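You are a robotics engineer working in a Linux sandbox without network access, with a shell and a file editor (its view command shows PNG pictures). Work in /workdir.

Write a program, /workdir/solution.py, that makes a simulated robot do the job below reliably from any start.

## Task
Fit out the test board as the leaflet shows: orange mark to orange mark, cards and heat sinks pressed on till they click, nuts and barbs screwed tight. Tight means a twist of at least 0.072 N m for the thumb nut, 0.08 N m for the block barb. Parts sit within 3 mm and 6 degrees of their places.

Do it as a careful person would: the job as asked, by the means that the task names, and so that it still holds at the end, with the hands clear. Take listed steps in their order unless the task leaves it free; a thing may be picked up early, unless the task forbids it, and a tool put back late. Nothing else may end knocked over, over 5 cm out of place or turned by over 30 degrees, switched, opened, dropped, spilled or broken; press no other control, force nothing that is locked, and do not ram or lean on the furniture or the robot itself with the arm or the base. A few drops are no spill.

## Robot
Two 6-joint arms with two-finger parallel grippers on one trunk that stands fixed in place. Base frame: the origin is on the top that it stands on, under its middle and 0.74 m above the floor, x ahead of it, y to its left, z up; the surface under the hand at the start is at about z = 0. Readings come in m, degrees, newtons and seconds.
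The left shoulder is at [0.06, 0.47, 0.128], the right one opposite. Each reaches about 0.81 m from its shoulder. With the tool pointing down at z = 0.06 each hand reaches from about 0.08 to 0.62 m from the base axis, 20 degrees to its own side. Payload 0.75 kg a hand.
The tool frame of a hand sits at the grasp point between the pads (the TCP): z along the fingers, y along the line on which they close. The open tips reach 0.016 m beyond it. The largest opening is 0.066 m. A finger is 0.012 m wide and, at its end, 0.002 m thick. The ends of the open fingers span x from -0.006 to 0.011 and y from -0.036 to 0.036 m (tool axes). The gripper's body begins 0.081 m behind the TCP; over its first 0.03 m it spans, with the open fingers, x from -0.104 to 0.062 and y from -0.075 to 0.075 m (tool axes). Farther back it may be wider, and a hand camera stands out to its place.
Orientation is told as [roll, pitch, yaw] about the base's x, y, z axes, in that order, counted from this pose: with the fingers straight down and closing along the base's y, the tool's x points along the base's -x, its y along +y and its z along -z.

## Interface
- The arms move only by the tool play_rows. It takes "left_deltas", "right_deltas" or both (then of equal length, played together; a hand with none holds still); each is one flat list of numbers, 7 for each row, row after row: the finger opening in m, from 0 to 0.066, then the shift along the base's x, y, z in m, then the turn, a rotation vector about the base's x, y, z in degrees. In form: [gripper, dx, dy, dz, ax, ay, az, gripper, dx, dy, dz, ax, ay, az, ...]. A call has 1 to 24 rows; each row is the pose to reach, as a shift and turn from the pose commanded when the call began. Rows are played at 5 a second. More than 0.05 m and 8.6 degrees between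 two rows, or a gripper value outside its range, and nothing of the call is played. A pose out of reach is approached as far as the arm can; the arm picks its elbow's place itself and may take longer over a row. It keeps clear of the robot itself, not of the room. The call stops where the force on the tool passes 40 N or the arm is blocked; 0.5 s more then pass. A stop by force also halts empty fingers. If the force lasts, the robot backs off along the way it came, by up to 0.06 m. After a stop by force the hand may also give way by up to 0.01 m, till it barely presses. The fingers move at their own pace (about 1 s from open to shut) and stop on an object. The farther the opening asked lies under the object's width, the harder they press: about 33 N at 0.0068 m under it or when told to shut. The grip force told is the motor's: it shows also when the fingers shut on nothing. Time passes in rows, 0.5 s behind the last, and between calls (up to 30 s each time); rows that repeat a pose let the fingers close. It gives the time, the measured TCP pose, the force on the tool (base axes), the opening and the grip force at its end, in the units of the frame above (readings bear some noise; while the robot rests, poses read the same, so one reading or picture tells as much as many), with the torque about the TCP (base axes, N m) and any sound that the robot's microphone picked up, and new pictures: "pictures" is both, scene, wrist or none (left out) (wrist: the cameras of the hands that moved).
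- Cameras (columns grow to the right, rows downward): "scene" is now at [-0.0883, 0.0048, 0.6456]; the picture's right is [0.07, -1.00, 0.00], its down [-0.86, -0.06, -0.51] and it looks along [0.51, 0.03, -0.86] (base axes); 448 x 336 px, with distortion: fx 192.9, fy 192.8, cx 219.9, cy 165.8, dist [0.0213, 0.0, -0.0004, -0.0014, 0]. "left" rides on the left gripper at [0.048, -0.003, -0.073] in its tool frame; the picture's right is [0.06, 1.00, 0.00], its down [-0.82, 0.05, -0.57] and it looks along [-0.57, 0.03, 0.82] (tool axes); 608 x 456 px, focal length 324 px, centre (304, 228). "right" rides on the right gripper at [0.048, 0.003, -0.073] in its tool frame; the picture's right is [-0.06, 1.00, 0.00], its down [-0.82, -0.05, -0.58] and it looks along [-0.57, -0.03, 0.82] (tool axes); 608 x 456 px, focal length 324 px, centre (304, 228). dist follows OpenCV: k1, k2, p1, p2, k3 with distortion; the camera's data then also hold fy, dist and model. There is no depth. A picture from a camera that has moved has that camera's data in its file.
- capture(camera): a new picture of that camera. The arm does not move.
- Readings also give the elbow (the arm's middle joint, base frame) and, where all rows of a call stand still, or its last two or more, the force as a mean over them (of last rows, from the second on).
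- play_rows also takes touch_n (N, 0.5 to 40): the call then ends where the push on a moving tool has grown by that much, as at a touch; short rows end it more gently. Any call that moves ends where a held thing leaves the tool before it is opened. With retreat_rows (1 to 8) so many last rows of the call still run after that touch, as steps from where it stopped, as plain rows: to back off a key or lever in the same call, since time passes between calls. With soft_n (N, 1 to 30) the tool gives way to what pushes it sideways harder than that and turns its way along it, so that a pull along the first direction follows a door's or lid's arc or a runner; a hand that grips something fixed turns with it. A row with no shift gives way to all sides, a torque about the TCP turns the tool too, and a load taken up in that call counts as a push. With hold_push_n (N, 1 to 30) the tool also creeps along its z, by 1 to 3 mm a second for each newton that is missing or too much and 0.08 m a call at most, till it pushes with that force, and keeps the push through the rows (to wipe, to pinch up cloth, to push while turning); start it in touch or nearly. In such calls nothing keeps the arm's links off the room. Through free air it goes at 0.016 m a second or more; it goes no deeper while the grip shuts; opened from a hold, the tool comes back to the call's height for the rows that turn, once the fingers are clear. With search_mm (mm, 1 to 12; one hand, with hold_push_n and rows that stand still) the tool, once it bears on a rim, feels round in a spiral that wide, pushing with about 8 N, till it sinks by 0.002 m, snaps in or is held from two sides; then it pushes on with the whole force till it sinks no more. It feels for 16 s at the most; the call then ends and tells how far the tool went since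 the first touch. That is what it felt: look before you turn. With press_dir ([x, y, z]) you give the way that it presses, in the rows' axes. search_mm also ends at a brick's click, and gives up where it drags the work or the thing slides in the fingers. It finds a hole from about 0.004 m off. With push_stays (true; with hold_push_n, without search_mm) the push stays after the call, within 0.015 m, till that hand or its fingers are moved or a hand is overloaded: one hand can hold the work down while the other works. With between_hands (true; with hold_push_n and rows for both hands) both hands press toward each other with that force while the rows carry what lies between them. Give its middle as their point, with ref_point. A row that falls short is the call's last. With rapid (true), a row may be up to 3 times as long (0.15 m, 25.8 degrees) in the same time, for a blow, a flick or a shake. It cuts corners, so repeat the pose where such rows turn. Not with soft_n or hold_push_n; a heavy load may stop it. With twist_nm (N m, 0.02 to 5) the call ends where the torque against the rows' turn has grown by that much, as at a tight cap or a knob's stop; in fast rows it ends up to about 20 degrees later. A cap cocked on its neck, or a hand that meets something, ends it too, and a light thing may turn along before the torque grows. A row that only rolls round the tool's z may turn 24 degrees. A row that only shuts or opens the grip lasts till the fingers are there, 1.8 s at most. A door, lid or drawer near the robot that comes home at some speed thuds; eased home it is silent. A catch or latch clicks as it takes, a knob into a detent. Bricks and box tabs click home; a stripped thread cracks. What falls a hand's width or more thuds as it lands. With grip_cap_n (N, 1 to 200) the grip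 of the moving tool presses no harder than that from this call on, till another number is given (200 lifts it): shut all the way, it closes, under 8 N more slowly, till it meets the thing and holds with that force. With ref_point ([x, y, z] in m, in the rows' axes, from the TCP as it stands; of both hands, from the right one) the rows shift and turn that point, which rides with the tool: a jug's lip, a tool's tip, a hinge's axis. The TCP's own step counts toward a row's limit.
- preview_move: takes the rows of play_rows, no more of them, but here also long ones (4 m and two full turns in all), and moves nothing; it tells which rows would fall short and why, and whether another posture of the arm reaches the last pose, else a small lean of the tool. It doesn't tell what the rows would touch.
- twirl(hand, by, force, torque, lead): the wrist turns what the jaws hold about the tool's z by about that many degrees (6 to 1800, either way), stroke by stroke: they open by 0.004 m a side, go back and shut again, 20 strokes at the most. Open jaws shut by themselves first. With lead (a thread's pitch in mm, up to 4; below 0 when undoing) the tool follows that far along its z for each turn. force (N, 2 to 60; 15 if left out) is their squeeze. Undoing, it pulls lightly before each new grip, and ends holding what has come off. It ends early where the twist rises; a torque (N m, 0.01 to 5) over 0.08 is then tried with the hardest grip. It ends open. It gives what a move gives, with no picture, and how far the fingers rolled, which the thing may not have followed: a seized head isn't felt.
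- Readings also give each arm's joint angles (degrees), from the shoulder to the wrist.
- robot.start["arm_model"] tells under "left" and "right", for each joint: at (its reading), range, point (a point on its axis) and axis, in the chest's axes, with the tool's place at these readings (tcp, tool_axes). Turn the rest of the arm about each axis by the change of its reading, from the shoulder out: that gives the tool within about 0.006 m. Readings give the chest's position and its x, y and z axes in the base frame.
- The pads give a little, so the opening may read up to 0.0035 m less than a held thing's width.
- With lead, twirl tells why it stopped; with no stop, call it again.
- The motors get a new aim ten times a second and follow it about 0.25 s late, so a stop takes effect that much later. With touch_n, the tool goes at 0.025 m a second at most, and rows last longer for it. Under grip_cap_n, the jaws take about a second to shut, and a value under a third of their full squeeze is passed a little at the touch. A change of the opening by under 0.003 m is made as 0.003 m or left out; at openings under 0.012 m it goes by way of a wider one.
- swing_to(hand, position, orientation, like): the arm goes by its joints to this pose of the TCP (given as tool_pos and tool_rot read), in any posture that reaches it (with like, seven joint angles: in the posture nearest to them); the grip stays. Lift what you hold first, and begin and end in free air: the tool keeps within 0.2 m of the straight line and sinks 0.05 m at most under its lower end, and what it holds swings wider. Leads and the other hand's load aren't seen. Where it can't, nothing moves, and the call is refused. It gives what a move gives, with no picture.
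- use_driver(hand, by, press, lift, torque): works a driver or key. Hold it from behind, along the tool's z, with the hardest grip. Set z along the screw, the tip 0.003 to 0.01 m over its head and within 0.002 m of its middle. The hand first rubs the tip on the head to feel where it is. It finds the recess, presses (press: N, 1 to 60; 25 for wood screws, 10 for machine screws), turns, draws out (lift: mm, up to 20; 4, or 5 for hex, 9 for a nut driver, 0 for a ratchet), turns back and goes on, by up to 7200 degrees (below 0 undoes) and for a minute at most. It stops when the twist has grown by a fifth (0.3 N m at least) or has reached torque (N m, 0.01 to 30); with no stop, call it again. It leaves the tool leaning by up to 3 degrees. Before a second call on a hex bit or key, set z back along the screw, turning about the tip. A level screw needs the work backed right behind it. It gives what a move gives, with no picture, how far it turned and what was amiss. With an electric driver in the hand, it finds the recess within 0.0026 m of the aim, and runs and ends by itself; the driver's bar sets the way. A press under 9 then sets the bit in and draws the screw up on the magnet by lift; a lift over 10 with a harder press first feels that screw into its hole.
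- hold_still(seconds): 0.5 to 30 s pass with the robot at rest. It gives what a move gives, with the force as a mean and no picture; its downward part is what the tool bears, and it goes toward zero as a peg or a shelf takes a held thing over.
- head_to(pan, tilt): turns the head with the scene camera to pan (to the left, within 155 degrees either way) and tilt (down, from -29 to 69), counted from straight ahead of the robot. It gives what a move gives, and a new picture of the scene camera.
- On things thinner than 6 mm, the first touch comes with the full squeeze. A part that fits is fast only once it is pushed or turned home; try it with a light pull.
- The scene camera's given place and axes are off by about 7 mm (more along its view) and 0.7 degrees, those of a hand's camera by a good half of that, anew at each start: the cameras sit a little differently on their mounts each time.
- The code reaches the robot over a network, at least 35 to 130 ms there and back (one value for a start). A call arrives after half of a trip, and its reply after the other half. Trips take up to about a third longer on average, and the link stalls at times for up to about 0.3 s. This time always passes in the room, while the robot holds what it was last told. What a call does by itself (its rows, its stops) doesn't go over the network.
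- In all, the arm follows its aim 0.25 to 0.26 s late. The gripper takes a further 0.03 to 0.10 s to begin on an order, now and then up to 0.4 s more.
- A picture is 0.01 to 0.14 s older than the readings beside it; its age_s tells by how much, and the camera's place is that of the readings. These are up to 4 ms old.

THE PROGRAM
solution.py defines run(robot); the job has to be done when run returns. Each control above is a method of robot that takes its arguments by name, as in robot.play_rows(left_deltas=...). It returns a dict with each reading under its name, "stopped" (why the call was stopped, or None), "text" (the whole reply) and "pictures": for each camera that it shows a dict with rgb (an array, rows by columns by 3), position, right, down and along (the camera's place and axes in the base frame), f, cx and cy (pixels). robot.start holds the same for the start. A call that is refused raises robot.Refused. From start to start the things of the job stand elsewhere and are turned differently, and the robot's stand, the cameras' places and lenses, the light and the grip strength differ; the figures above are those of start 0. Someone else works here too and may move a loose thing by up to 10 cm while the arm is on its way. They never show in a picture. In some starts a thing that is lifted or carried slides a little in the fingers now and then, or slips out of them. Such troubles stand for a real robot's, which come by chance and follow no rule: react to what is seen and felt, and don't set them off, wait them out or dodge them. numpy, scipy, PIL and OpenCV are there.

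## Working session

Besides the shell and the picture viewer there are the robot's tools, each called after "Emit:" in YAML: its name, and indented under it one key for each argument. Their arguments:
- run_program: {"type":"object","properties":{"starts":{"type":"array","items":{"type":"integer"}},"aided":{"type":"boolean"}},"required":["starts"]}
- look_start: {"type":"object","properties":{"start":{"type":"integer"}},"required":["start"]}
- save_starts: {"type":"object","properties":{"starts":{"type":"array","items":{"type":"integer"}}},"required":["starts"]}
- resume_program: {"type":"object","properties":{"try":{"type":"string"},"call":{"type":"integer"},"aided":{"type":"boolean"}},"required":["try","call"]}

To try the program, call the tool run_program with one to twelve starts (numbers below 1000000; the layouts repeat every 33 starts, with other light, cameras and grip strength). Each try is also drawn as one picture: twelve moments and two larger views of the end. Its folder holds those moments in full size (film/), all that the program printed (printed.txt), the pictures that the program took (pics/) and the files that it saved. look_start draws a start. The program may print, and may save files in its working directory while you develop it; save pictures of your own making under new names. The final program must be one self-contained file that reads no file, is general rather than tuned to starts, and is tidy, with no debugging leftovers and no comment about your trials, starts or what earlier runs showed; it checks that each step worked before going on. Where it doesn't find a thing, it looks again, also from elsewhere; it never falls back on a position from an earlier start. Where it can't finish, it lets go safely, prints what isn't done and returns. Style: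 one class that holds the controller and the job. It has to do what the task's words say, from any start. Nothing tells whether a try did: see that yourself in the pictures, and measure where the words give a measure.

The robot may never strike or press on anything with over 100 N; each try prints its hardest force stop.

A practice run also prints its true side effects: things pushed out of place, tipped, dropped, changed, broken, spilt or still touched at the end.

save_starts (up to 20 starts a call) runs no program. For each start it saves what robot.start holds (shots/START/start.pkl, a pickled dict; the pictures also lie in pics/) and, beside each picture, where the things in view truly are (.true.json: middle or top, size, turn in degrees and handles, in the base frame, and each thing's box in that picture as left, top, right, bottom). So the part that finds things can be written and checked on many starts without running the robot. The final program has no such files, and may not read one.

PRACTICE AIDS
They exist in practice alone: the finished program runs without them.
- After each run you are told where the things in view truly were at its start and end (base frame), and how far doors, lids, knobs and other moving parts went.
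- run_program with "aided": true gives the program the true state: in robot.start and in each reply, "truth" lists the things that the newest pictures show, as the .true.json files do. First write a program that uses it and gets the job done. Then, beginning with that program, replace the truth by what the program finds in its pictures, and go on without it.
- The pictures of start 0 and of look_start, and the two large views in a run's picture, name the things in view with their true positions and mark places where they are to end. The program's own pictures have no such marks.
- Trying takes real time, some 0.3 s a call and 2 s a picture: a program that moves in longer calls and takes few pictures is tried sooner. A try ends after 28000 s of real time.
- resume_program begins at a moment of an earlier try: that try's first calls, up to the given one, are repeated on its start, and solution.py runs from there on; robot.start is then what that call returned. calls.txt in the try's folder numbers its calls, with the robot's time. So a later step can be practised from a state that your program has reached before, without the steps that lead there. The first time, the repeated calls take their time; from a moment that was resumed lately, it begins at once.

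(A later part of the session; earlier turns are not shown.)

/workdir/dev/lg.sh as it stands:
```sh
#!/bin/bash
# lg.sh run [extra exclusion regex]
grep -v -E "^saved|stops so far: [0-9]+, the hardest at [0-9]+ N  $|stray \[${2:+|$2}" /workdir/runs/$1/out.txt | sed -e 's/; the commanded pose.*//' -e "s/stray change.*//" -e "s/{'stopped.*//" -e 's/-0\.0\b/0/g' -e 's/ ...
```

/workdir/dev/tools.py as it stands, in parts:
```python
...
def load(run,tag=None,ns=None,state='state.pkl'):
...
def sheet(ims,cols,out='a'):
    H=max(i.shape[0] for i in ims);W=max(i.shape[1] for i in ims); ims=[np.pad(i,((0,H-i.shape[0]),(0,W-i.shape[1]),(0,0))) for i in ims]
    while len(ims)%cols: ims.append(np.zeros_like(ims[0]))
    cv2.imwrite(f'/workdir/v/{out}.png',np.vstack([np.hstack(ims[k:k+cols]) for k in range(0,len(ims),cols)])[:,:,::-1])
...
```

View /workdir/v/a.png

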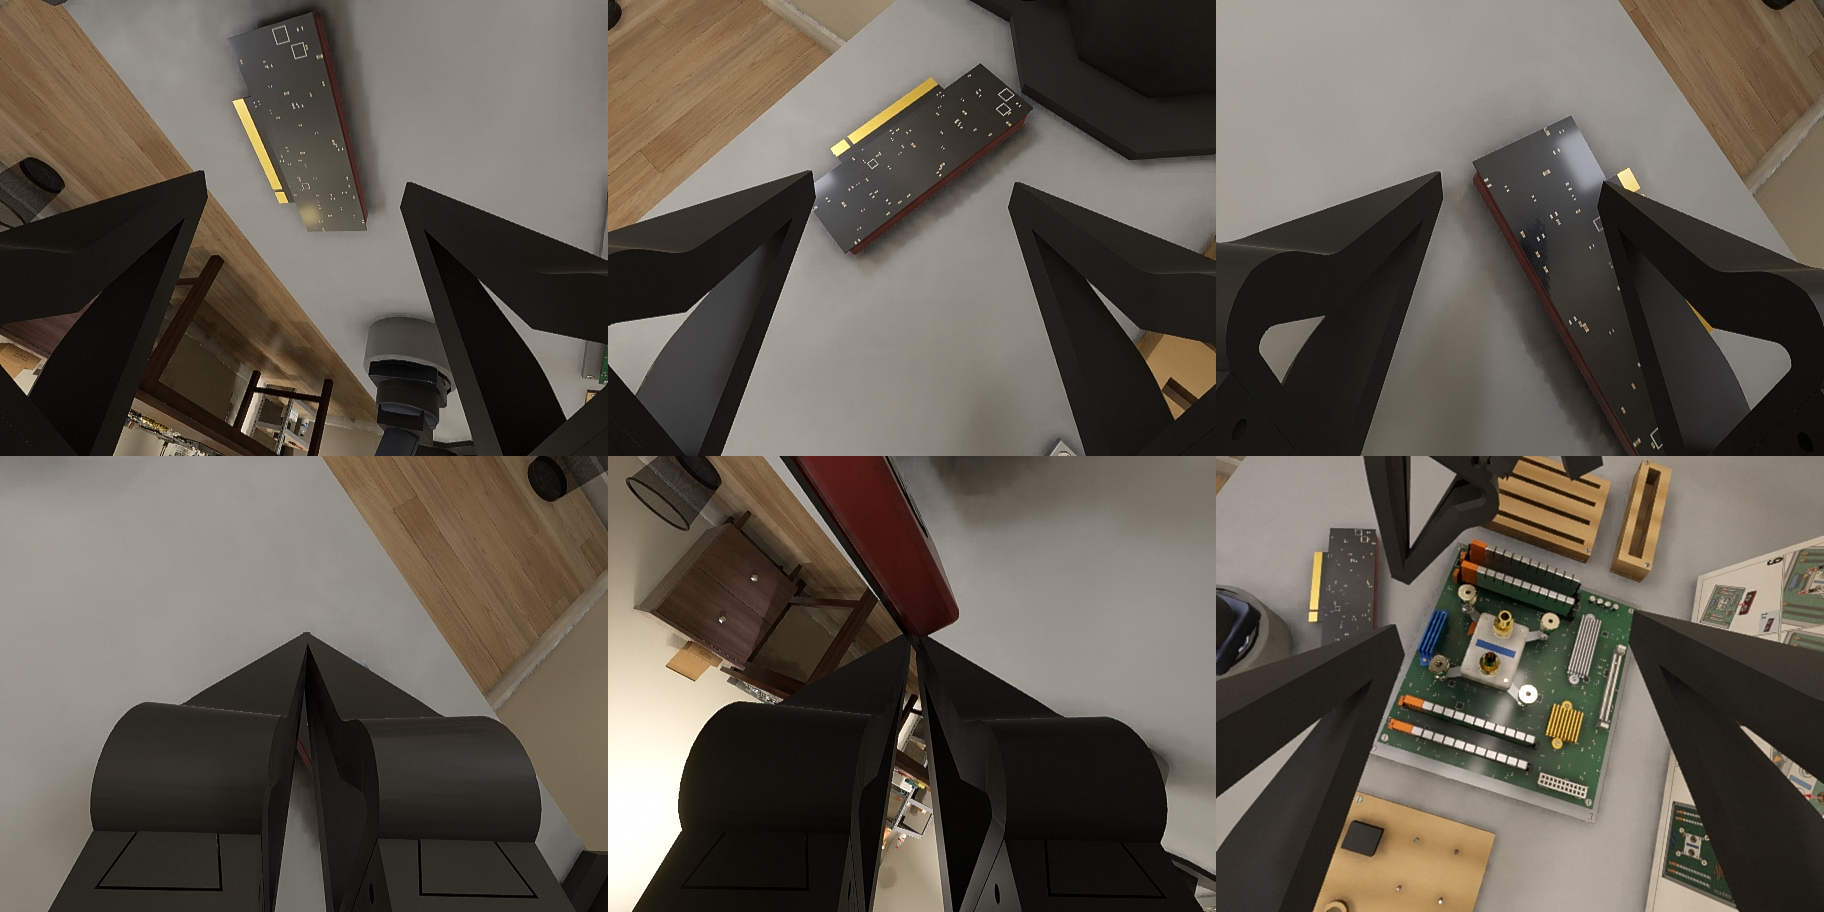

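View /workdir/runs/031_start90/film.png

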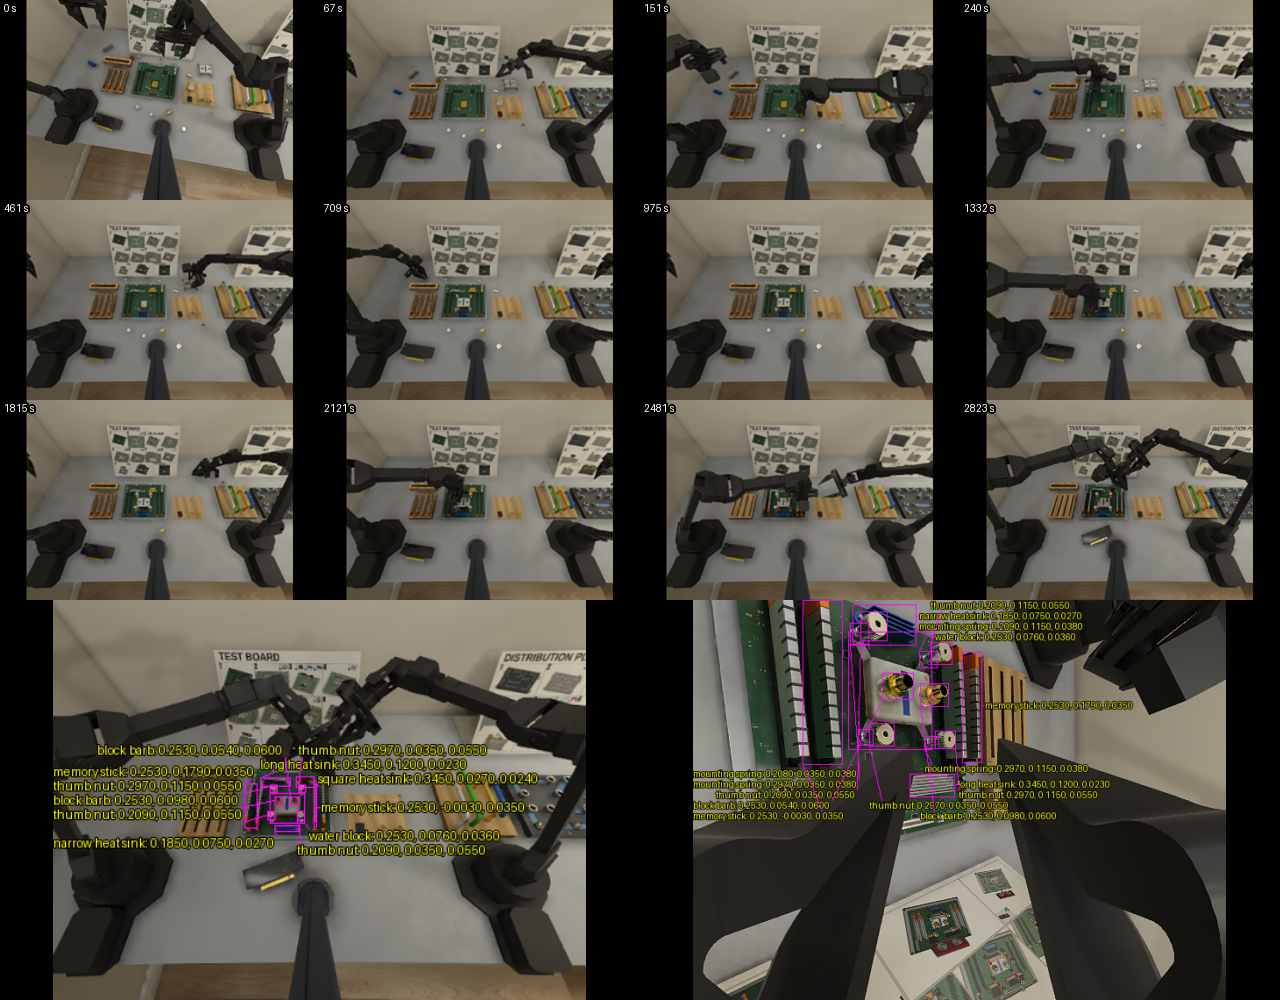

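```bash
cd /workdir/dev; cat ../src/60_robot.py; grep -n "JOINT_RANGE\|^FLUSH\|^LIFT\|STAND_OFF =" ../src/10_geometry.py ../src/24_parts.py | head
```

```text
# ------------------------------------------------------------------------------------ the job

STAND_OFF, LIFT, STROKE = 35.0, 40.0, 150 * DEG
PLAY = (5.0, 11.0)  # By how much the fingers open beyond a part's width: where it is tight, and elsewhere.
STOP_COST = 3.0
FLUSH = {'lay': 2.5, 'press': 3.5, 'screw': 2.0}  # How far over its seat a part that is home may seem to stand.


class Setback(Exception):
    """A step did not work out; the text says how."""


class Job:
    """The controller of both arms and the job that they do."""

    def __init__(self, robot):
        self.robot = robot
        self.random = np.random.default_rng(0)
        self.arms = [Record(name=name, shoulder=frame(place), errors=np.zeros(23), doubt=np.diag(ARM_SPREAD ** 2),
                            sightings=[], bias=np.zeros(6), opening=66.0, load=None, stray=np.zeros(6))
                     for name, place in SHOULDERS.items()]
        self.base, self.parts, self.leaflet = np.eye(4), [], None
        self.fixed, self.maps, self.blanks, self.written_off = None, {}, [], {}
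        self.missed_at, self.sought, self.mishaps, self.clicked, self.halt = None, None, [], False, None
        self.read(robot.start)
        for arm in self.arms:
            arm.aim, arm.adrift = arm.q, True

    # -------------------------------------------------------------------------- readings and rows

    def call(self, control, **arguments):
        try:
            reply = getattr(self.robot, control)(**arguments)
        except self.robot.Refused as refusal:
            raise Setback(f'{control} was refused ({refusal})') from None
        self.read(reply)
        self.clicked |= 'snap' in reply['text'] or 'click' in reply['text']
        return reply

    def read(self, reply):
        for arm in self.arms:
            if f'{arm.name}_tool_pos' in reply:
                axes = Rotation.from_euler('xyz', reply[f'{arm.name}_tool_rot'], degrees=True).as_matrix()
                place = 1000 * np.array(reply[f'{arm.name}_tool_pos']) - SHOULDERS[arm.name]
                arm.q = inverse(frame(place, axes) @ DOWN)
                arm.width = 1000 * reply[f'{arm.name}_grip_width']
                arm.squeeze = reply[f'{arm.name}_gripper_force']
                arm.force = np.array(reply[f'{arm.name}_force'])
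                arm.torque = np.array(reply[f'{arm.name}_ft_torque'])
                arm.angles = list(reply[f'{arm.name}_joint angles'])

    def tool(self, arm):
        """Where the tool is, by the arm's model and by what the last picture from near here made of it."""
        return nudged(true_tool(arm, arm.q), arm.stray)

    def play(self, arm, rows, opening=None, touches=False, **options):
        """Plays rows of joint readings to reach. Tells whether the call ran to its end.

        A joint that is to move is led by the dead band of its friction. One that is to stay is aimed at the middle
        of that band, where its motor's jitter does not stir it.
        touches: the tool may be held up short of the last row, and then goes on bearing on what it has met."""
        if arm.adrift:
            self.anchor(arm)
        arm.opening = arm.opening if opening is None else float(np.clip(opening, 0, 66))
        start, anchor, idle, aims = arm.q, arm.q, np.full(6, 2), []
        lead = arm.aim - start - dead_band(start)[0] - arm.bias
        for q in rows:
            middle, half = dead_band(q)
            moving = np.abs(q - anchor) > 0.02 * DEG
            idle = np.where(moving, 0, idle + 1)
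            lead = np.where(moving, np.sign(q - anchor) * half, lead * (touches | (idle < 2)))
            anchor = np.where(moving, q, anchor)
            aims.append(q + middle + arm.bias + lead)
        tools = forward(np.array([arm.aim, *aims]))
        steps, strides = gap(tools[1:], tools[0]), gap(tools[1:], tools[:-1])
        if length(strides[:, :3]).max() > 48 or length(strides[:, 3:]).max() > 8.2 * DEG:
            options['rapid'] = True
        deltas = np.c_[np.full(len(aims), arm.opening / 1000), steps[:, :3] / 1000, steps[:, 3:] / DEG]
        reply = self.call('play_rows', **{f'{arm.name}_deltas': deltas.ravel().tolist()}, pictures='none', **options)
        arm.aim, self.halt = aims[-1], reply['stopped'] or 'out of reach' in reply['text'] and 'a pose is out of reach'
        if self.halt:
            for each in self.arms:
                each.aim, each.adrift = each.q, True
            return False
        if not touches:
            arm.bias += 0.2 * (anchor != start) * np.clip(rows[-1] - arm.q, -0.5 * DEG, 0.5 * DEG)
        return True

    def anchor(self, arm):
        """Commands the arm's present pose outright, so that the rows' origin is known exactly again."""
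        aim = arm.q + dead_band(arm.q)[0]
        tool = frame(SHOULDERS[arm.name]) @ forward(aim) @ DOWN
        with contextlib.suppress(Setback):
            self.call('swing_to', hand=arm.name, position=(tool[:3, 3] / 1000).tolist(), like=arm.angles,
                      orientation=Rotation.from_matrix(tool[:3, :3]).as_euler('xyz', degrees=True).tolist())
            arm.aim, arm.adrift = aim, False

    def follow(self, arm, way, speed=60.0, opening=None, rest=0, **options):
        """Moves along a way of joint readings at up to speed mm a row, easing off at its end.

        The more weight the shoulder bears, the slower it turns, above all when it lifts a large part."""
        way = np.vstack([arm.q, way])
        tools = forward(way)
        steps = gap(tools[1:], tools[:-1])
        strides = np.diff(way, axis=0) / DEG
        heavy = (strides[:, 1] < 0) & (arm.load is not None and arm.load.kind.radius > 50)
        pace = np.maximum(9.5 - (7 + 2.3 * heavy) * np.abs(weight_moments(way[1:])[:, 0]), 0.6)
        cost = np.max([length(steps[:, :3]) / speed, length(steps[:, 3:]) / (min(speed / 3.5, 19) * DEG),
                       np.abs(strides[:, 1]) / pace, np.abs(strides[:, 2]) / 10], 0)
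        clock = np.r_[0, np.cumsum(cost + 1e-9)]
        times = np.linspace(0, clock[-1], int(np.ceil(clock[-1] + 0.3)) + 1)[1:]
        if clock[-1] * speed > 40:
            times = np.r_[times[:-1] * (1 - 0.2 / len(times)), clock[-1] - 0.2 * times[0], clock[-1]]
        rows = np.stack([np.interp(np.r_[times, [clock[-1]] * rest], clock, joint) for joint in way.T], -1)
        return all(self.play(arm, part, opening, **options) for part in np.array_split(rows, -(-len(rows) // 24)))

    def straight_way(self, arm, start, goal):
        step = gap(goal, start)
        count = int(max(length(step[:3]) / 6, length(step[3:]) / (4 * DEG))) + 2
        return joints_for(arm, nudged(start, np.linspace(0, 1, count)[1:, None] * step - arm.stray))

    def arc_way(self, start, goal):
        a, b = to_cylinder(start), to_cylinder(goal)
        count = int(np.max(np.abs(b - a) / (1.5 * DEG, 12, 12, 4 * DEG, 4 * DEG, 6 * DEG))) + 2
        return from_cylinder(np.linspace(a, b, count)[1:])

    def slide(self, arm, *goals, speed=20.0, **options):
        """Takes the tool straight to each of the goals in turn."""
        way = [self.straight_way(arm, start, goal) for start, goal in zip((self.tool(arm), *goals), goals)]
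        if not self.follow(arm, np.vstack(way), speed, **options):
            raise Setback(self.halt)

    def settle(self, arm, goal, point, leeway, tries=5):
        """Brings a point that rides on the tool (a frame in its axes) to where it is with the tool at the goal.

        leeway: how far it may stay off, along and about the three axes. Each try stirs the joints as little as it can."""
        for _ in range(tries):
            place = self.tool(arm) @ point
            miss = gap(goal @ point, place) / leeway
            if length(miss) < 1:
                return
            base = shoulder_frame(arm)
            slopes = np.kron(np.eye(2), base[:3, :3]) @ jacobian(
                arm.q + joint_errors(arm, arm.q), (invert(base) @ place)[:3, 3]) / leeway[:, None]
            choices = slopes * grid(*[(0, 1)] * 6)[1:, None]
            effort = 0.01 * (slopes ** 2).sum(0) + 0.2 / (2 * DEG) ** 2
            steps = np.linalg.solve(choices.transpose(0, 2, 1) @ choices + np.diag(effort), (miss @ choices)[..., None])[..., 0]
            left = ((miss - steps @ slopes.T) ** 2).sum(1) + steps ** 2 @ effort + 0.4 * ((choices * JITTER) ** 2).sum((1, 2))
            step = steps[np.argmin(left)]
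            if not self.play(arm, [arm.q + step / max(np.abs(step).max() / (4 * DEG), 1)] * 3):
                raise Setback(self.halt)

    def set_fingers(self, arm, opening, **options):
        return self.play(arm, [arm.q], opening, True, **options)

    def relax(self, arm):
        """Takes the push off the tool."""
        self.play(arm, [arm.q] * 2)

    # -------------------------------------------------------------------------- room to move

    def furnish(self, floor=0, slack=0):
        """Maps what stands fixed. floor: the height of what may lie unseen; slack: the doubt in the arms' places."""
        self.fixed, self.maps = np.zeros(MAP_SHAPE, np.int16), {}
        for model, T in self.furniture():
            heap(self.fixed, model, T)
        self.fixed = cv2.dilate(np.maximum(self.fixed, 10 * floor), np.ones((2 * slack + 1,) * 2, np.uint8)) + 10 * slack

    def furniture(self):
        return [(BOARD, UPRIGHT), (STORES, UPRIGHT), (ROOM, UPRIGHT), (MAST, self.base),
                *[(ARM_FOOT, arm.shoulder) for arm in self.arms],
                (LEAFLET_ROOM, UPRIGHT) if self.leaflet is None else (LEAFLET, self.leaflet)]

    def resting(self, ignored=None):
        return [(part.kind.model, part.pose) for part in self.parts
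                if part is not ignored and all(part is not arm.load for arm in self.arms)]

    def heights(self, ignored=None):
        """The height maps, one for each margin, of all that stands fixed and of the parts at rest."""
        bodies = self.resting(ignored)
        key = b''.join(T.tobytes() for _, T in bodies)
        if key not in self.maps:
            heights = self.fixed.copy()
            for model, T in bodies:
                heap(heights, model, T)
            self.maps = dict([*self.maps.items()][-1:] + [(key, with_margins(heights))])
        return self.maps[key]

    def other(self, arm):
        return self.arms[arm is self.arms[0]]

    def free_arms(self):
        return [arm for arm in self.arms if arm.load is None]

    def bodies(self, arm, q=None, opening=None):
        upper, fore, tool = true_links(arm, arm.q if q is None else q)
        return hand_bodies(tool, arm.width if opening is None else opening) + [(FORE, fore), (UPPER, upper)]

    def is_free(self, arm, q, level=0, opening=None, ignored=None, alone=False):
        """Whether the arm is in range and clear at each row of q, by the margin of that level at least.

        From level 1 on, what the hand holds counts too. alone: as if the other arm were not there."""
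        free, level = within_range(arm, q), np.broadcast_to(level, len(q))
        free[free] = off_own_body(arm, q[free]) > np.minimum(4 * level[free] - 3, 5)
        points, least = hand_points(arm.width if opening is None else opening)
        if arm.load is not None and arm.load is not ignored:
            held = carry(arm.grip, arm.load.kind.outline)
            points, least = np.vstack([points, held]), np.r_[least, np.full(len(held), -1)]
        maps, count, other = self.heights(ignored), len(points), self.other(arm)
        neighbours = self.bodies(other)
        if other.load is not None and other.load is not ignored:
            neighbours.append((other.load.kind.model, self.tool(other) @ other.grip))
        for rows in np.array_split(np.flatnonzero(free), free.sum() // 600 + 1) if free.any() else ():
            upper, fore, tool = np.float32(true_links(arm, q[rows]))
            wanted = level[rows, None]
            places = np.hstack([carry(T, np.float32(own))
                                for T, own in ((tool, points), (fore, FORE_POINTS), (upper, UPPER_POINTS))])
            levels = np.hstack([np.maximum(wanted, least), np.tile(np.clip(wanted, 2, 3), places.shape[1] - count)])
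            hit = 10 * places[..., 2] < maps.take(levels * maps[0].size + cell_of(places))
            hit[:, :count] &= (wanted > 0) | (least >= 0)
            clear = ~hit.any(1)
            if not alone:
                clear[clear] = ~touching(places[clear], np.take(MARGINS, np.maximum(levels[clear], 2)), neighbours).any(1)
            free[rows] = clear
        return free

    def route(self, arm, goal, tries=120):
        """A clear way of joint readings to the goal, or None. The margins grow with the distance from its ends."""
        ends = np.array([to_cylinder(arm.q), to_cylinder(goal)])
        tools = true_tool(arm, np.array([arm.q, goal]))
        for k in range(tries):
            size = min(k / 40, 1) * self.random.uniform(0.3, 1)
            bends = ends + size * (self.random.normal(size=(2, 6)) * (0.25, 70, 50, 0.2, 0.2, 0.5) + (0, -30, 170, 0, 0, 0))
            bends[:, 3:5] += size * self.random.random() * ((0, np.pi) - ends[:, 3:5])
            bends[:, 1] = np.minimum(bends[:, 1], np.sqrt(np.maximum(600 ** 2 - bends[:, 2] ** 2, 0)))
            stops = [arm.q, *(from_cylinder(bends) if k else []), goal]
            way = np.vstack([self.arc_way(a, b) for a, b in zip(stops, stops[1:])])
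            marks = carry(true_tool(arm, way), HAND_MARKS)[:, None] - carry(tools, HAND_MARKS)
            away = length(marks).mean(-1)
            level = np.minimum(np.digitize(away.min(1), (12, 28, 55, 100)), 4 - 3 * k // tries)
            excused = (away[:, 0] < 8) | ((away[:, 0] < 40) & ~within_range(arm, way) & within_range(arm, way, -3 * DEG))
            if (self.is_free(arm, way, level) | excused).all():
                return way
        return None

    def travel(self, arm, goal, **options):
        """Goes to the joint readings by a clear way; the other arm makes room if it has to."""
        other = self.other(arm)
        if other.load is None and length(true_tool(arm, goal)[:2, 3] - self.tool(other)[:2, 3]) < 380:
            self.park(other)
        way, arm.stray = self.route(arm, goal), np.zeros(6)
        if way is None and other.load is None and self.park(other):
            way = self.route(arm, goal)
        if way is None:
            raise Setback(f'no clear way for the {arm.name} arm')
        if not self.follow(arm, way, 50 if arm.load is None else 36, **options):
            raise Setback(self.halt)

    def parking(self, arm, outward):
        side = 1 if arm.name == 'left' else -1
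        return from_cylinder(np.array([side * outward * DEG, 230, 300, 0, np.pi, 0]))

    def park(self, arm):
        """Takes the arm out of the other's way. Tells whether it moved."""
        places = np.array([self.parking(arm, outward) for outward in (25, 15, 5, -5)])
        if np.abs(places - arm.q).max(1).min() < 5 * DEG and self.is_free(arm, arm.q[None], 3)[0]:
            return False
        for goal in places[self.is_free(arm, places, 3)]:
            way = self.route(arm, goal)
            if way is not None:
                return self.follow(arm, way, 50)
        return False

    # -------------------------------------------------------------------------- pictures and calibration

    def shoot(self, camera):
        picture = self.call('capture', camera=camera)['pictures'][camera]
        pose = facing(picture['along'], picture['down'], 1000 * np.array(picture['position']))
        return Record(rgb=np.ascontiguousarray(picture['rgb'], np.uint8), pose=pose, f=picture['f'],
                      centre=np.array([picture['cx'], picture['cy']]) - 0.5)

    def look(self, arm):
        """A picture of the hand's camera. Where it shows the board, the arm's model learns from it."""
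        view = self.shoot(arm.name)
        view.arm, view.width, view.cover = arm, arm.width, self.bodies(self.other(arm))
        view.q = inverse(frame(-np.array(SHOULDERS[arm.name])) @ view.pose @ invert(MOUNTS[arm.name]))
        view.pose, slope = camera_model(arm, view.q)
        spread = np.sqrt(np.diag(slope @ arm.doubt @ slope.T))
        slack = float(np.clip(np.ceil(3 * (length(spread[:2]) + 250 * length(spread[3:]))), 7, 60))
        pixels, depth = project(view, np.c_[PADS, np.full(len(PADS), BOARD_TOP)])
        seen = ((pixels > 0) & (pixels < view.rgb.shape[1::-1])).all(1) & (depth > 0) & (depth < 380)
        view.fix, guess = None, view.pose
        for _ in range(0 if seen.sum() < 25 else 1 if slack < 12 else 7):
            view.fix = view.fix or locate_by_pads(view, slack)
            view.pose = nudged(guess, slope @ np.linalg.cholesky(arm.doubt) @ self.random.normal(size=23))
        if view.fix:
            arm.sightings.append((view.q, view.fix[0], np.linalg.inv(view.fix[1] + doubt_of(0.15, 0.03))))
            refit_arm(arm)
        self.place_view(view)
        arm.stray = gap(view.tool, true_tool(arm, view.q))
        return view

    def place_view(self, view):
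        """Sets where a picture was taken, by the arm's model and by the pads that it shows."""
        view.pose = camera_model(view.arm, view.q)[0]
        if view.fix:
            own, model = np.linalg.inv(view.fix[1]), np.linalg.inv(doubt_of(0.3, 0.06))
            view.pose = nudged(view.pose, np.linalg.solve(own + model, own @ gap(view.fix[0], view.pose)))
        view.tool = view.pose @ invert(mount_frame(view.arm))
        view.blockers = hand_bodies(view.tool, view.width)[:2] + self.bodies(view.arm, view.q)[3:] + view.cover
        return view

    def set_base(self, base):
        for arm in self.arms:
            shoulder = base @ frame(SHOULDERS[arm.name])
            if arm.sightings:
                arm.errors[10:13] -= gap(shoulder, arm.shoulder)[:3]
            arm.shoulder = shoulder
        self.base = base

    def find_board(self):
        """Sets the world frame roughly, by the green board in the scene camera's picture."""
        for arm in self.arms:
            self.follow(arm, self.arc_way(arm.q, self.parking(arm, 0)), 50)
        for pan in (0, 20, -20):
            self.call('head_to', pan=pan, tilt=58)
            view = self.shoot('scene')
            top = from_above(view, view.rgb, (50, -350), (110, 190), 4, BOARD_TOP)
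            green = cv2.morphologyEx(is_green(top).astype(np.uint8), cv2.MORPH_OPEN, np.ones((2, 2)))
            green = cv2.morphologyEx(green, cv2.MORPH_CLOSE, np.ones((7, 7)))
            share = cv2.blur(green.astype(np.float32), (61, 57), borderType=cv2.BORDER_CONSTANT)
            if share.max() > 0.35:
                middle = np.argwhere(share > 0.97 * share.max()).mean(0) * 4 + (50, -350)
                return self.set_base(frame((32 - middle[0], -middle[1], 0)))
        raise Setback('the board is not in sight')

    def camera_at(self, arm, spots, slant, distances, count, row=110):
        """Joint readings of random views that show the spots above the fingers, from up to that slant."""
        draw = self.random.uniform
        sight = unit(np.c_[draw(-slant, slant, (count, 2)), -np.ones(count)])
        eyes = facing(sight, about(Z, draw(-np.pi, np.pi, count))[:, :3, 1], spots - draw(*distances, (count, 1)) * sight)
        mount = mount_frame(arm)
        return joints_for(arm, eyes @ invert(facing(mount[:3, :3] @ (0, row - 228, 324), Y, mount[:3, 3])))

    def reaches(self, arm, q):
        """Takes the open hand there. Tells whether a way led there."""
        try:
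            self.travel(arm, q, rest=2)
        except Setback:
            return False
        if arm.width < 64:
            self.set_fingers(arm, 66)
        return True

    def visit(self, arm, q):
        return self.look(arm) if self.reaches(arm, q) else None

    def calibrate(self, arm):
        """Looks at the board from the places that tell most about the arm's errors. Gives the pictures."""
        spots = np.c_[self.random.uniform((-30, -80), (80, 80), (2500, 2)), np.full(2500, BOARD_TOP)]
        q = self.camera_at(arm, spots, 0.9, (215, 310), 2500, 120)
        q = q[within_range(arm, q, 4 * DEG) & self.is_free(arm, q, 2)][:150]
        slopes = np.array([camera_model(arm, row)[1] for row in q]) / np.r_[[0.3] * 3, [0.06 * DEG] * 3][:, None]
        views = []
        while len(arm.sightings) < 8:
            if len(views) > 20 or not len(q):
                raise Setback(f'the {arm.name} camera cannot make out the board')
            gain = np.linalg.slogdet(np.eye(6) + slopes @ arm.doubt @ slopes.transpose(0, 2, 1))[1]
            best = np.argmax(gain - 0.5 * np.abs(q - arm.q).max(1))
            views.append(self.visit(arm, q[best]))
            q, slopes = np.delete(q, best, 0), np.delete(slopes, best, 0)
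        self.set_base(frame(arm.errors[10:13] * (1, 1, 0)) @ self.base)
        self.park(arm)
        self.find_fingers(arm)
        return [view for view in views if view]

    def find_fingers(self, arm):
        """Learns where the camera sits on the hand, from the fingers' outlines at three openings."""
        mount, sights = mount_frame(arm), []
        for opening in (20, 42, 66):
            self.follow(arm, [arm.q], opening=opening, rest=3)
            view = self.shoot(arm.name)
            view.pose = mount
            sights += [(build(placed(frame(side * arm.width / 2 * Y), FINGER_LINES[side].pieces)), view, ())
                       for side in (-1, 1)]
        fits = [fit_edges(sights, frame(dz * Z), doubt_of((0.6, 0.6, 3), (0.2, 0.2, 1)), UPRIGHT, (6, 3, 2))
                for dz in (-4, 0, 4)]
        tool, doubt, share = max(fits, key=lambda fit: fit[2])
        lever = np.eye(6)
        lever[:3, 3:] = np.cross(np.eye(3), mount[:3, 3]).T
        if share > 0.25:
            weight = np.linalg.inv(lever @ (doubt + doubt_of(0.25, 0.25)) @ lever.T)
            arm.sightings.append((None, invert(tool) @ mount, weight))
            refit_arm(arm)

    def shown(self, view, spots, heights):
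        """Which spots on the table a picture shows from near enough and past all that stands in the way."""
        rays = view.pose[:3, 3] - spots
        seen = (length(rays) < 430) & (rays[:, 2] > 0.62 * length(rays)) & (project(view, spots)[1] > 0)
        pixels = np.clip(project(view, spots)[0], 0, np.array(view.open.shape[::-1]) - 1).astype(int)
        seen &= view.open[pixels[:, 1], pixels[:, 0]]
        line = spots[seen] + rays[seen] * np.array([0.03, 0.06, 0.12, 0.2, 0.35, 0.6])[:, None, None]
        seen[seen] = (line[..., 2] > height_at(heights, line)).all(0)
        return seen

    def survey(self, views, region, times):
        """Adds pictures till all of the region has been seen that many times, as far as the arms get to see it."""
        heights, spots = self.ground(), grid(*[np.arange(low, high, 22) for low, high in region.T])
        spots = np.c_[spots, height_at(heights, spots) + 6]
        spots = spots[spots[:, 2] < 36]

        def tally(view):
            view.open = ~outline_mask(view, view.blockers, 10)
            view.open[:10] = view.open[380:] = view.open[:, :10] = view.open[:, -10:] = False
            return self.shown(view, spots, heights)

        counts = sum(map(tally, views), np.zeros(len(spots)))
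        for arm in sorted(self.free_arms(), key=lambda arm: not views or views[-1].arm is not arm):
            q = self.camera_at(arm, self.random.choice(spots, 2500), 0.45, (270, 330), 2500, 100)
            q = q[within_range(arm, q, 2 * DEG) & self.is_free(arm, q, 3, 66, alone=True)][:300]
            mount = mount_frame(arm)
            blank = Record(rgb=np.zeros((456, 608)), f=324.0, centre=np.array([304, 228]), pose=mount,
                           blockers=hand_bodies(UPRIGHT, 66)[:2])
            tally(blank)
            sights = np.array([self.shown(Record(**{**vars(blank), 'pose': pose}), spots, heights)
                               for pose in true_tool(arm, q) @ mount]).reshape(len(q), len(spots))
            own = length(spots - arm.shoulder[:3, 3]) < length(spots - self.other(arm).shoulder[:3, 3]) + 60
            while len(q):
                gains = sights @ (np.maximum(times - counts, 0) ** 2 * own) / times
                best = np.argmax(gains * (1 - 0.08 * np.abs(q - arm.q).max(1)))
                if gains[best] < 0.006 * len(spots) + 1:
                    break
                view, sights[best] = self.visit(arm, q[best]), False
                if view:
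                    views.append(view)
                    counts += tally(view)
../src/10_geometry.py:104:JOINT_RANGE = {'left': np.radians([(-75.5, -95, 19, -110, 14, -168), (62, 68, 160, 110, 122, 168)]),
../src/10_geometry.py:210:    low, high = JOINT_RANGE[arm.name]
```

```bash
cd /workdir/dev; echo 87; ./lg.sh 031_start87 'stroke|regrip|saved|tighten| other |stand-off|arrived|settled| press (8|12|16|20) ' | awk '/===== water/{f=1} /===== mounting/{f=0} f' | cut -c1-170 ; echo 86;  ./lg.sh 031_start86 'saved' | grep -B7 -A5 "^Setback" | cut -c1-170; echo 92;  ./lg.sh 031_start92 'saved| other |stand-off|arrived|settled' | grep -B6 -A6 "^Setback" | cut -c1-170
```

```text
87
===== water block t 509.4
 305 examined 0.52 [0 0 0.8 | 0 0 0] 0.02 right water block at [ 161.7 -290.9 13.8] up [-0. -0. 1.] true [ 162. -290. 14.] yaw -103.0 tilt 0 1.04
 take water block right 0 lean 0 w 52.2 fits True
 312 closed 1.40 33.00 
 314 grip [0.1 0.2 -0.2 | 0.8 -0.4 0.2] 0.37 [0 0.2 -0.1 | 0.8 -0.3 0.2] False 
 317 grip [1.8 0.1 -5.0 | 0.5 -33.2 -0.6] 0.20 [1.8 0.2 -5.2 | 1.2 -33.5 -0.2] False 
Setback: the water block has shifted in the fingers.
 323 grip [0.7 -0.1 -0.2 | -0.8 4.0 -0.1] 0.18 [2.6 0.1 -5.3 | 0.4 -29.5 -0.1] False 
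 325 put [0 3.0 5.8 | -0.2 -0.4 -0.7] 
 335 examined 0.45 [0 0 0.1 | 0 0 0] 0.22 right water block at [ 166.6 -306.8 14. ] up [-0. 0. 1.] true [ 167. -306. 14.] yaw -13.0 tilt 0 0.96
 take water block right 0 lean 0 w 52.2 fits True
 342 closed 1.40 33.60 
 344 grip [0 0.1 -0.1 | 0 -0.4 -0.1] 0.39 [-0.1 0.1 -0.1 | 0 -0.6 -0.1] False 
 348 grip [-1.9 -1.3 -7.2 | -0.2 -13.8 -0.1] 0.15 [-2.0 -1.2 -7.3 | -0.2 -14.4 -0.2] True 
 351 grip [0.3 -0.3 -0.3 | 1.0 -0.5 0.6] 0.12 [-1.6 -1.6 -7.6 | 0.9 -15.0 0.3] True 
 355 aimed [-0.9 -2.5 39.1 | -0.2 1.3 -0.2] 
 356 dipped [-0.9 -2.5 38.9 | -0.2 1.3 -0.2] [-12.5 -25.5 21.4] 
 357 spiral [-0.8 -2.5 39.0 | -0.3 1.5 -0.1] [-4.1 -8.8 13.4] 
 358 spiral [-1.1 -2.8 27.4 | -1.1 1.0 0.2] [ 0.4 -1.7 -1.1] 
 359 spiral [-1.0 -3.2 29.7 | -0.8 1.9 0.2] [ 1.2 1.5 -5.9] 
 360 spiral [-1.2 -2.9 30.2 | -1.1 1.0 0.3] [-1.4 -3.2 -6.2] 
 362 grip [2.4 -0.4 0.6 | 1.4 2.7 0.1] 0.16 [0.8 -2.0 -7.0 | 2.4 -12.3 0.2] True 
 362 lodged 31.65 
 365 grip [-0.1 0 0.8 | 0.3 -0.4 0] 0.16 [0.7 -2.0 -6.1 | 2.7 -12.7 0.2] True 
 368 grip [-0.1 -0.9 0 | 2.3 -0.4 0.6] 0.20 [0.6 -2.9 -6.1 | 5.0 -13.0 0.5] True 
 372 aimed [-3.9 0 23.1 | -1.2 0.2 0.3] 
Setback: the water block does not get over its place.
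 378 grip [0 0 0 | 0.1 -0.6 0.1] 0.16 [0.6 -2.9 -6.1 | 5.1 -13.6 0.6] False 
 380 put [3.4 1.8 7.2 | 0.4 -1.5 0.1] 
 390 examined 0.53 [0 0 0.4 | 0 0 0] 0.67 right water block at [ 185.4 -348.6 13.9] up [-0. 0. 1.] true [ 186. -347. 14.] yaw 105.0 tilt 0 1.04
 take water block right 2 lean 30 w 52.2 fits True
 398 closed 1.40 32.80 
 400 grip [-0.6 -0.1 -0.3 | -0.4 -0.5 0.1] 0.35 [-0.8 -0.1 0.1 | -0.4 -0.6 0.1] False 
 405 grip [2.2 0.5 4.2 | 0.4 0.6 0.6] 0.30 [1.4 0.4 4.3 | 0 0 0.8] True 
 408 grip [-0.2 -0.1 0.3 | 0.3 -0.8 -0.5] 0.36 [1.3 0.3 4.5 | 0.3 -0.7 0.3] True 
 409 aimed [0 0.1 28.7 | 0.3 -0.5 0.2] 
 410 dipped [-0.5 -0.4 21.8 | -0.3 0.1 -0.2] [-1. -0.3 -1.2] 
 411 lowered [-0.4 0.1 0 | 0.1 -0.1 0] [-0.7 -2.4 5.7] 
 413 grip [0.3 -0.2 -0.2 | -0.1 -0.4 0] 0.36 [1.6 0.1 4.4 | 0.1 -1.1 0.3] True 
 413 lodged 0.08 
 424 verified [-0.2 0.1 0.4 | -0.3 -0.1 0.2] 0.46 proud 0.76 water block at [-0.2 0.1 36.1] up [-0. 0.01 1. ] true [ 0. 0. 36.] yaw 90.0 tilt 0 
86
 976 grip [-0.2 -0.1 0.5 | -0.4 1.9 0.1] 0.56 [0.3 -0.1 0.7 | -0.4 2.1 0.1] False 
 978 other [-0.5 0 -11.1 | -2.2 -5.3 -0.3] 0.45 0.47 0.24 0.47 
 978 grip [-0.3 0.1 -0.2 | 1.1 0.1 0] 0.47 [0.1 0 0.5 | 0.7 2.2 0.1] False 
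 980 other [-0.6 0.2 1.0 | 0.6 -0.5 -0.9] 0.48 0.45 0.48 0.45 
 980 grip [0 0 0 | 0.1 0 0] 0.45 [0.1 0 0.5 | 0.8 2.2 0.1] False 
 981 aimed [0.4 -0.5 10.5 | 0 0.1 0.2] 
 982 play_rows stopped in row 4 (left hand): the force on the tool passed its limit at 40 N (the readings are from after the stop)
Setback: stopped in row 4 (left hand): the force on the tool passed its limit at 40 N (the readings are from after the stop)
 989 other [-1.4 -0.1 3.1 | -0.5 0.7 0.3] 0.48 0.46 0.48 0.46 
 989 grip [-0.2 0 -1.0 | -0.6 1.8 0.3] 0.46 [-0.2 0 -0.5 | 0.2 4.0 0.4] False 
 991 other [0 0 0.2 | 0.3 0.4 1.7] 0.49 0.48 0.49 0.48 
 991 grip [-0.1 0.1 -0.1 | -0.5 -0.5 0.1] 0.48 [-0.3 0.1 -0.6 | -0.3 3.5 0.5] False 
 995 aimed [-0.1 0.5 10.7 | 1.1 0.2 2.0] 
92
===== processor t 253.4
 132 examined 0.69 [0 0 -0.3 | 0 0 0] 0.14 left processor at [ -61.5 -220.4 16. ] up [ 0. -0.01 1. ] true [ -62. -220. 16.] yaw -4.0 tilt 0 1.20
 take processor left 10 lean 0 w 38.5 fits True
 143 closed -0.30 19.40 
 145 grip [-0.4 0.2 -0.5 | 2.2 -1.2 0.2] 0.50 [-0.7 0.2 -0.7 | 2.2 -1.2 0.2] False 
 146 play_rows stopped in row 12 (left hand): the held thing left the tool
Setback: stopped in row 12 (left hand): the held thing left the tool
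 155 examined 0.61 [0 0 0 | 0 0 0] 0.01 left processor at [ 1.3 -23.5 22. ] up [-0.01 0.26 0.96] true [ 1. -24. 22.] yaw -93.0 tilt 15 1.10
 take processor left 0 lean 15 w 32.2 fits True
 163 closed 0.00 17.40 
 165 grip [-0.7 0 -0.4 | 0.9 -0.2 0.2] 0.57 [-0.5 0 -0.5 | 0.9 -0.1 0.2] False 
 167 grip [0.1 -0.2 -0.2 | -0.5 0.3 -0.3] 0.58 [-0.4 -0.2 -0.7 | 0.4 0.2 -0.1] False 
 169 grip [0 0 0 | -0.4 -0.1 0.1] 0.52 [-0.4 -0.2 -0.7 | 0 0.1 -0.1] False 
--
1532 verified [0.1 0.1 1.2 | -3.5 -0.9 0.2] 0.67 proud 2.35 memory stick at [ 0.1 102.1 36. ] up [ 0.02 -0.06 1. ] true [ 0. 103. 36.] yaw -90.0 tilt 2 
===== memory stick t 2447.4
1536 examined 0.58 [0 0 0.2 | 0 0 0] 0.00 left memory stick at [ -8.9 219.3 22.1] up [ 0. -0. 1.] true [ 0. 103. 36.] yaw -90.0 tilt 2 1.18
 take memory stick left 1 lean 0 w 6.8 fits True
1544 closed -1.00 33.20 
 1545 play_rows stopped in row 6 (left hand): the held thing left the tool
Setback: stopped in row 6 (left hand): the held thing left the tool
1554 examined 0.49 [0 0 -6.6 | 0 0 0] 1.42 left memory stick at [ -8.4 215.6 29. ] up [-0. -0. 1.] true [ 0. 103. 36.] yaw -90.0 tilt 2 1.16
 take memory stick left 3 lean 30 w 6.8 fits True
1563 closed -0.90 32.90 
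1565 grip [-0.8 -0.2 -0.3 | -0.2 -3.3 0.4] 0.25 [-1.1 -0.2 -0.8 | -0.2 -3.7 0.4] False 
1569 grip [-0.4 -0.6 2.4 | 0.4 2.7 -0.8] 0.30 [-1.5 -0.8 1.6 | 0.2 -1.0 -0.4] True 
1572 grip [-0.8 -0.1 0.2 | 0.5 0.5 0.7] 0.35 [-2.3 -0.9 1.8 | 0.7 -0.5 0.3] True 
```

```bash
cd /workdir/dev; cat > /tmp/a.py <<'E'
from tools import *
ims=[]
V,st=load('031_start87',ns=[314,317,347,348,404,405])
for v in V:
    k=KIND[v.load[0]] if v.load else None
    ims.append(v.rgb)
sheet(ims,3)
E
./py /tmp/a.py; sed -n 1,94p ../src/24_parts.py
```

```text
# ------------------------------------------------------------------------------------ the parts

UPRIGHT, UPSIDE_DOWN = np.eye(4), about(Y, np.pi)
ON_SIDE, ON_OTHER_SIDE = about(Y, np.pi / 2), about(Y, -np.pi / 2)
LEANS = (30, 38, 45, 52, 60, 90)


def jaws(spot, across, width, depth, leans=(0,), inward=-Z, fits=0, cost=0.0, off=PAD_MIDDLE):
    """Grasps that close across a spot of a part, with the tips reaching that deep beyond it.

    The hand comes from inward, leaning about the closing line by each of the leans (degrees), to either side
    and with its camera on either side. A grasp that leans by no more than fits serves for fitting the part."""
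    return [Record(tool=facing(about(unit(across), lean * DEG)[:3, :3] @ inward, flip * np.asarray(across), spot)
                   @ frame((-off, 0, depth - TIP)), width=width, fits=abs(lean) <= fits, cost=cost + abs(lean) / 90)
            for lean in {sign * lean for lean in leans for sign in (1, -1)} for flip in (1, -1)]


def spun(grasps):
    """The grasps at each twelfth of a half turn about a round part's axis."""
    return [Record(**{**vars(grasp), 'tool': about(Z, k * np.pi / 12) @ grasp.tool})
            for grasp in grasps for k in range(12)]


def kind(name, pieces, grasps, seats, rests, way, entry, lodged=0.0, folds=2, leans=(), homes=(), squeeze=200,
         rounds=4, **traits):
    """A kind of part, described as it sits on the board with its foot at the origin; its frame lies at its middle.

    entry, lodged: how high over its seat it is at the first touch, and when it waits to be pressed or screwed home.
    folds: how often it looks alike in a turn about z (0: round). homes: its places in a rack.
    rounds: how many stretches of a spiral it may be led along to find its way in."""
    corners = np.vstack([piece.corners for piece in pieces])
    middle = frame((corners.min(0) + corners.max(0)) / 2)
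    model = build(placed(invert(middle), pieces), float(np.clip(length(np.ptp(corners, axis=0)) / 40, 1, 3)))
    grasps = [grasp for grasp in grasps if not touching(
        carry(invert(middle) @ grasp.tool, hand_points(grasp.width + 2)[0]), -0.3, [(model, UPRIGHT)]).any()]
    for grasp in grasps:
        grasp.tool = grasp.start = invert(middle) @ grasp.tool
        grasp.span = grasp.width
    columns = {key: np.array([getattr(grasp, key) for grasp in grasps]) for key in ('tool', 'width', 'fits', 'cost')}
    bulk = frame(model.skin[:, :3].mean(0))
    return Record(name=name, model=model, seats=frame(np.array(seats, float)) @ middle, rests=np.array(rests), way=way,
                  entry=entry, lodged=lodged, folds=folds, leans=leans, squeeze=squeeze, rounds=rounds, foot=-middle[:3, 3],
                  half=model.corners.max(0), radius=length(model.corners).max(), outline=outline_points(model, 9),
                  bulk=bulk[:3, 3], twins=bulk @ turn(np.pi * np.eye(3)) @ invert(bulk),
                  homes=(frame(np.reshape(homes, (-1, 1, 3))) @ about(Z, [0, np.pi])).reshape(-1, 4, 4),
                  grasps=grasps, **columns, **traits)


def heat_sink(name, width, long, height, fins, colour, seat):
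    ears = [piece for y in (-1, 1) for piece in ring(11, 4.6, (0, 2.7), (0, y * (long / 2 + 5)), colour, 3)]
    pieces = [box(width, long, (0, 2.8), colour), *ears, *[
        box((x - 0.75, x + 0.75), long, (2, height), colour) for x in np.linspace(-1, 1, fins) * (width - 1.5) / 2]]
    grasps = jaws((0, 0, height / 2), X, width, height / 2 - 3, (0, 15, 30), fits=30)
    grasps += jaws((0, 0, height / 2), X, width, 4, (45, 135, 180), fits=-1, cost=1)
    if long < 60:
        grasps += jaws((0, 0, height / 2 + 2), Y, long, 3.5, (0, *LEANS), fits=-1, cost=0.5)
    grasps += [grasp for x in (-1, 1) for grasp in jaws((0, 0, height / 2), Z, height, 4, (0, 30), x * X, -1, 2)]
    return kind(name, pieces, grasps, [seat], [UPRIGHT, ON_SIDE, UPSIDE_DOWN], 'press', 7, 1.7)


def processor():
    pieces = [box(45, 37.5, (0, 1.1), 'green'), box(38.5, 32.2, (0.5, 4.1), 'grey'),
              mark([(-18.5, 15.4, 4.1), (-5.8, 15.4, 4.1), (-18.5, 2.7, 4.1)], Z, 'orange')]
    grasps = [grasp for across, width in ((Y, 32.2), (X, 38.5)) for lean, depth in ((0, 2.1), (11, 1.4), (22, 0.5))
              for grasp in jaws((0, 0, 4.1), across, width, depth, (lean,), fits=lean, cost=lean / 10)]
    return kind('processor', pieces, grasps, [(0, 0, 17.8)], [UPRIGHT, UPSIDE_DOWN], 'lay', 2, folds=1, squeeze=20,
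                rounds=2, leans=turn(14 * DEG * np.array([X, -X, Y, -Y])))


def water_block():
    pieces = [rounded_box(52.2, 70.4, (5, 20), 3, 'grey'), box(52, 70, (0, 5.1), 'orange'),
              patch(42, 8, 20.9, colour='blue')]
    for y in (-22, 22):
        pieces += ring(20.7, 11.4, (19, 27.6), (0, y))[:2]
    for x, y in STUDS:
        pieces += ring(14, 5.1, (4.9, 7.5), (x, y), 'grey')
        pieces += placed(about(Z, np.arctan2(y, x)), [box((20, 54), 9.2, (4.9, 7.5), 'grey')])
    grasps = jaws((0, 0, 13), X, 52.2, 7, (0, 15, 30), fits=30) + jaws((0, 0, 10), X, 52.2, 4, (180,), cost=1)
    return kind('water block', pieces, grasps, [(0, 0, 21.9)], [UPRIGHT, UPSIDE_DOWN], 'lay', 26.8)


def round_grasps(width, height, level, depth, fits):
    """Along the axis, centred for twirling; aslant for standing the part up; crosswise or by its ends for carrying it."""
    by_ends = [grasp for x in (-1, 1) for grasp in jaws((0, 0, height / 2), Z, height, 3.5, (0, 25), x * X, -1, 2)]
    return by_ends + spun(jaws((0, 0, level), Y, width, depth, (0,), off=0)
                          + jaws((0, 0, level), Y, width, 3.5, (20, 90, 180), fits=fits, cost=0.5)
                          + jaws((0, 0, level), Y, width, min(width / 2 - 4.7, 3.5), (*LEANS[:-1], 135), cost=0.5))


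def spring():
    pieces = [*ring(12, 5, (16.8, 18), colour='grey')[:2], *ring(12, 5, (0, 1.2), colour='grey')[::2],
              drum(10.3, (0.5, 17.5), colour='grey')]
```

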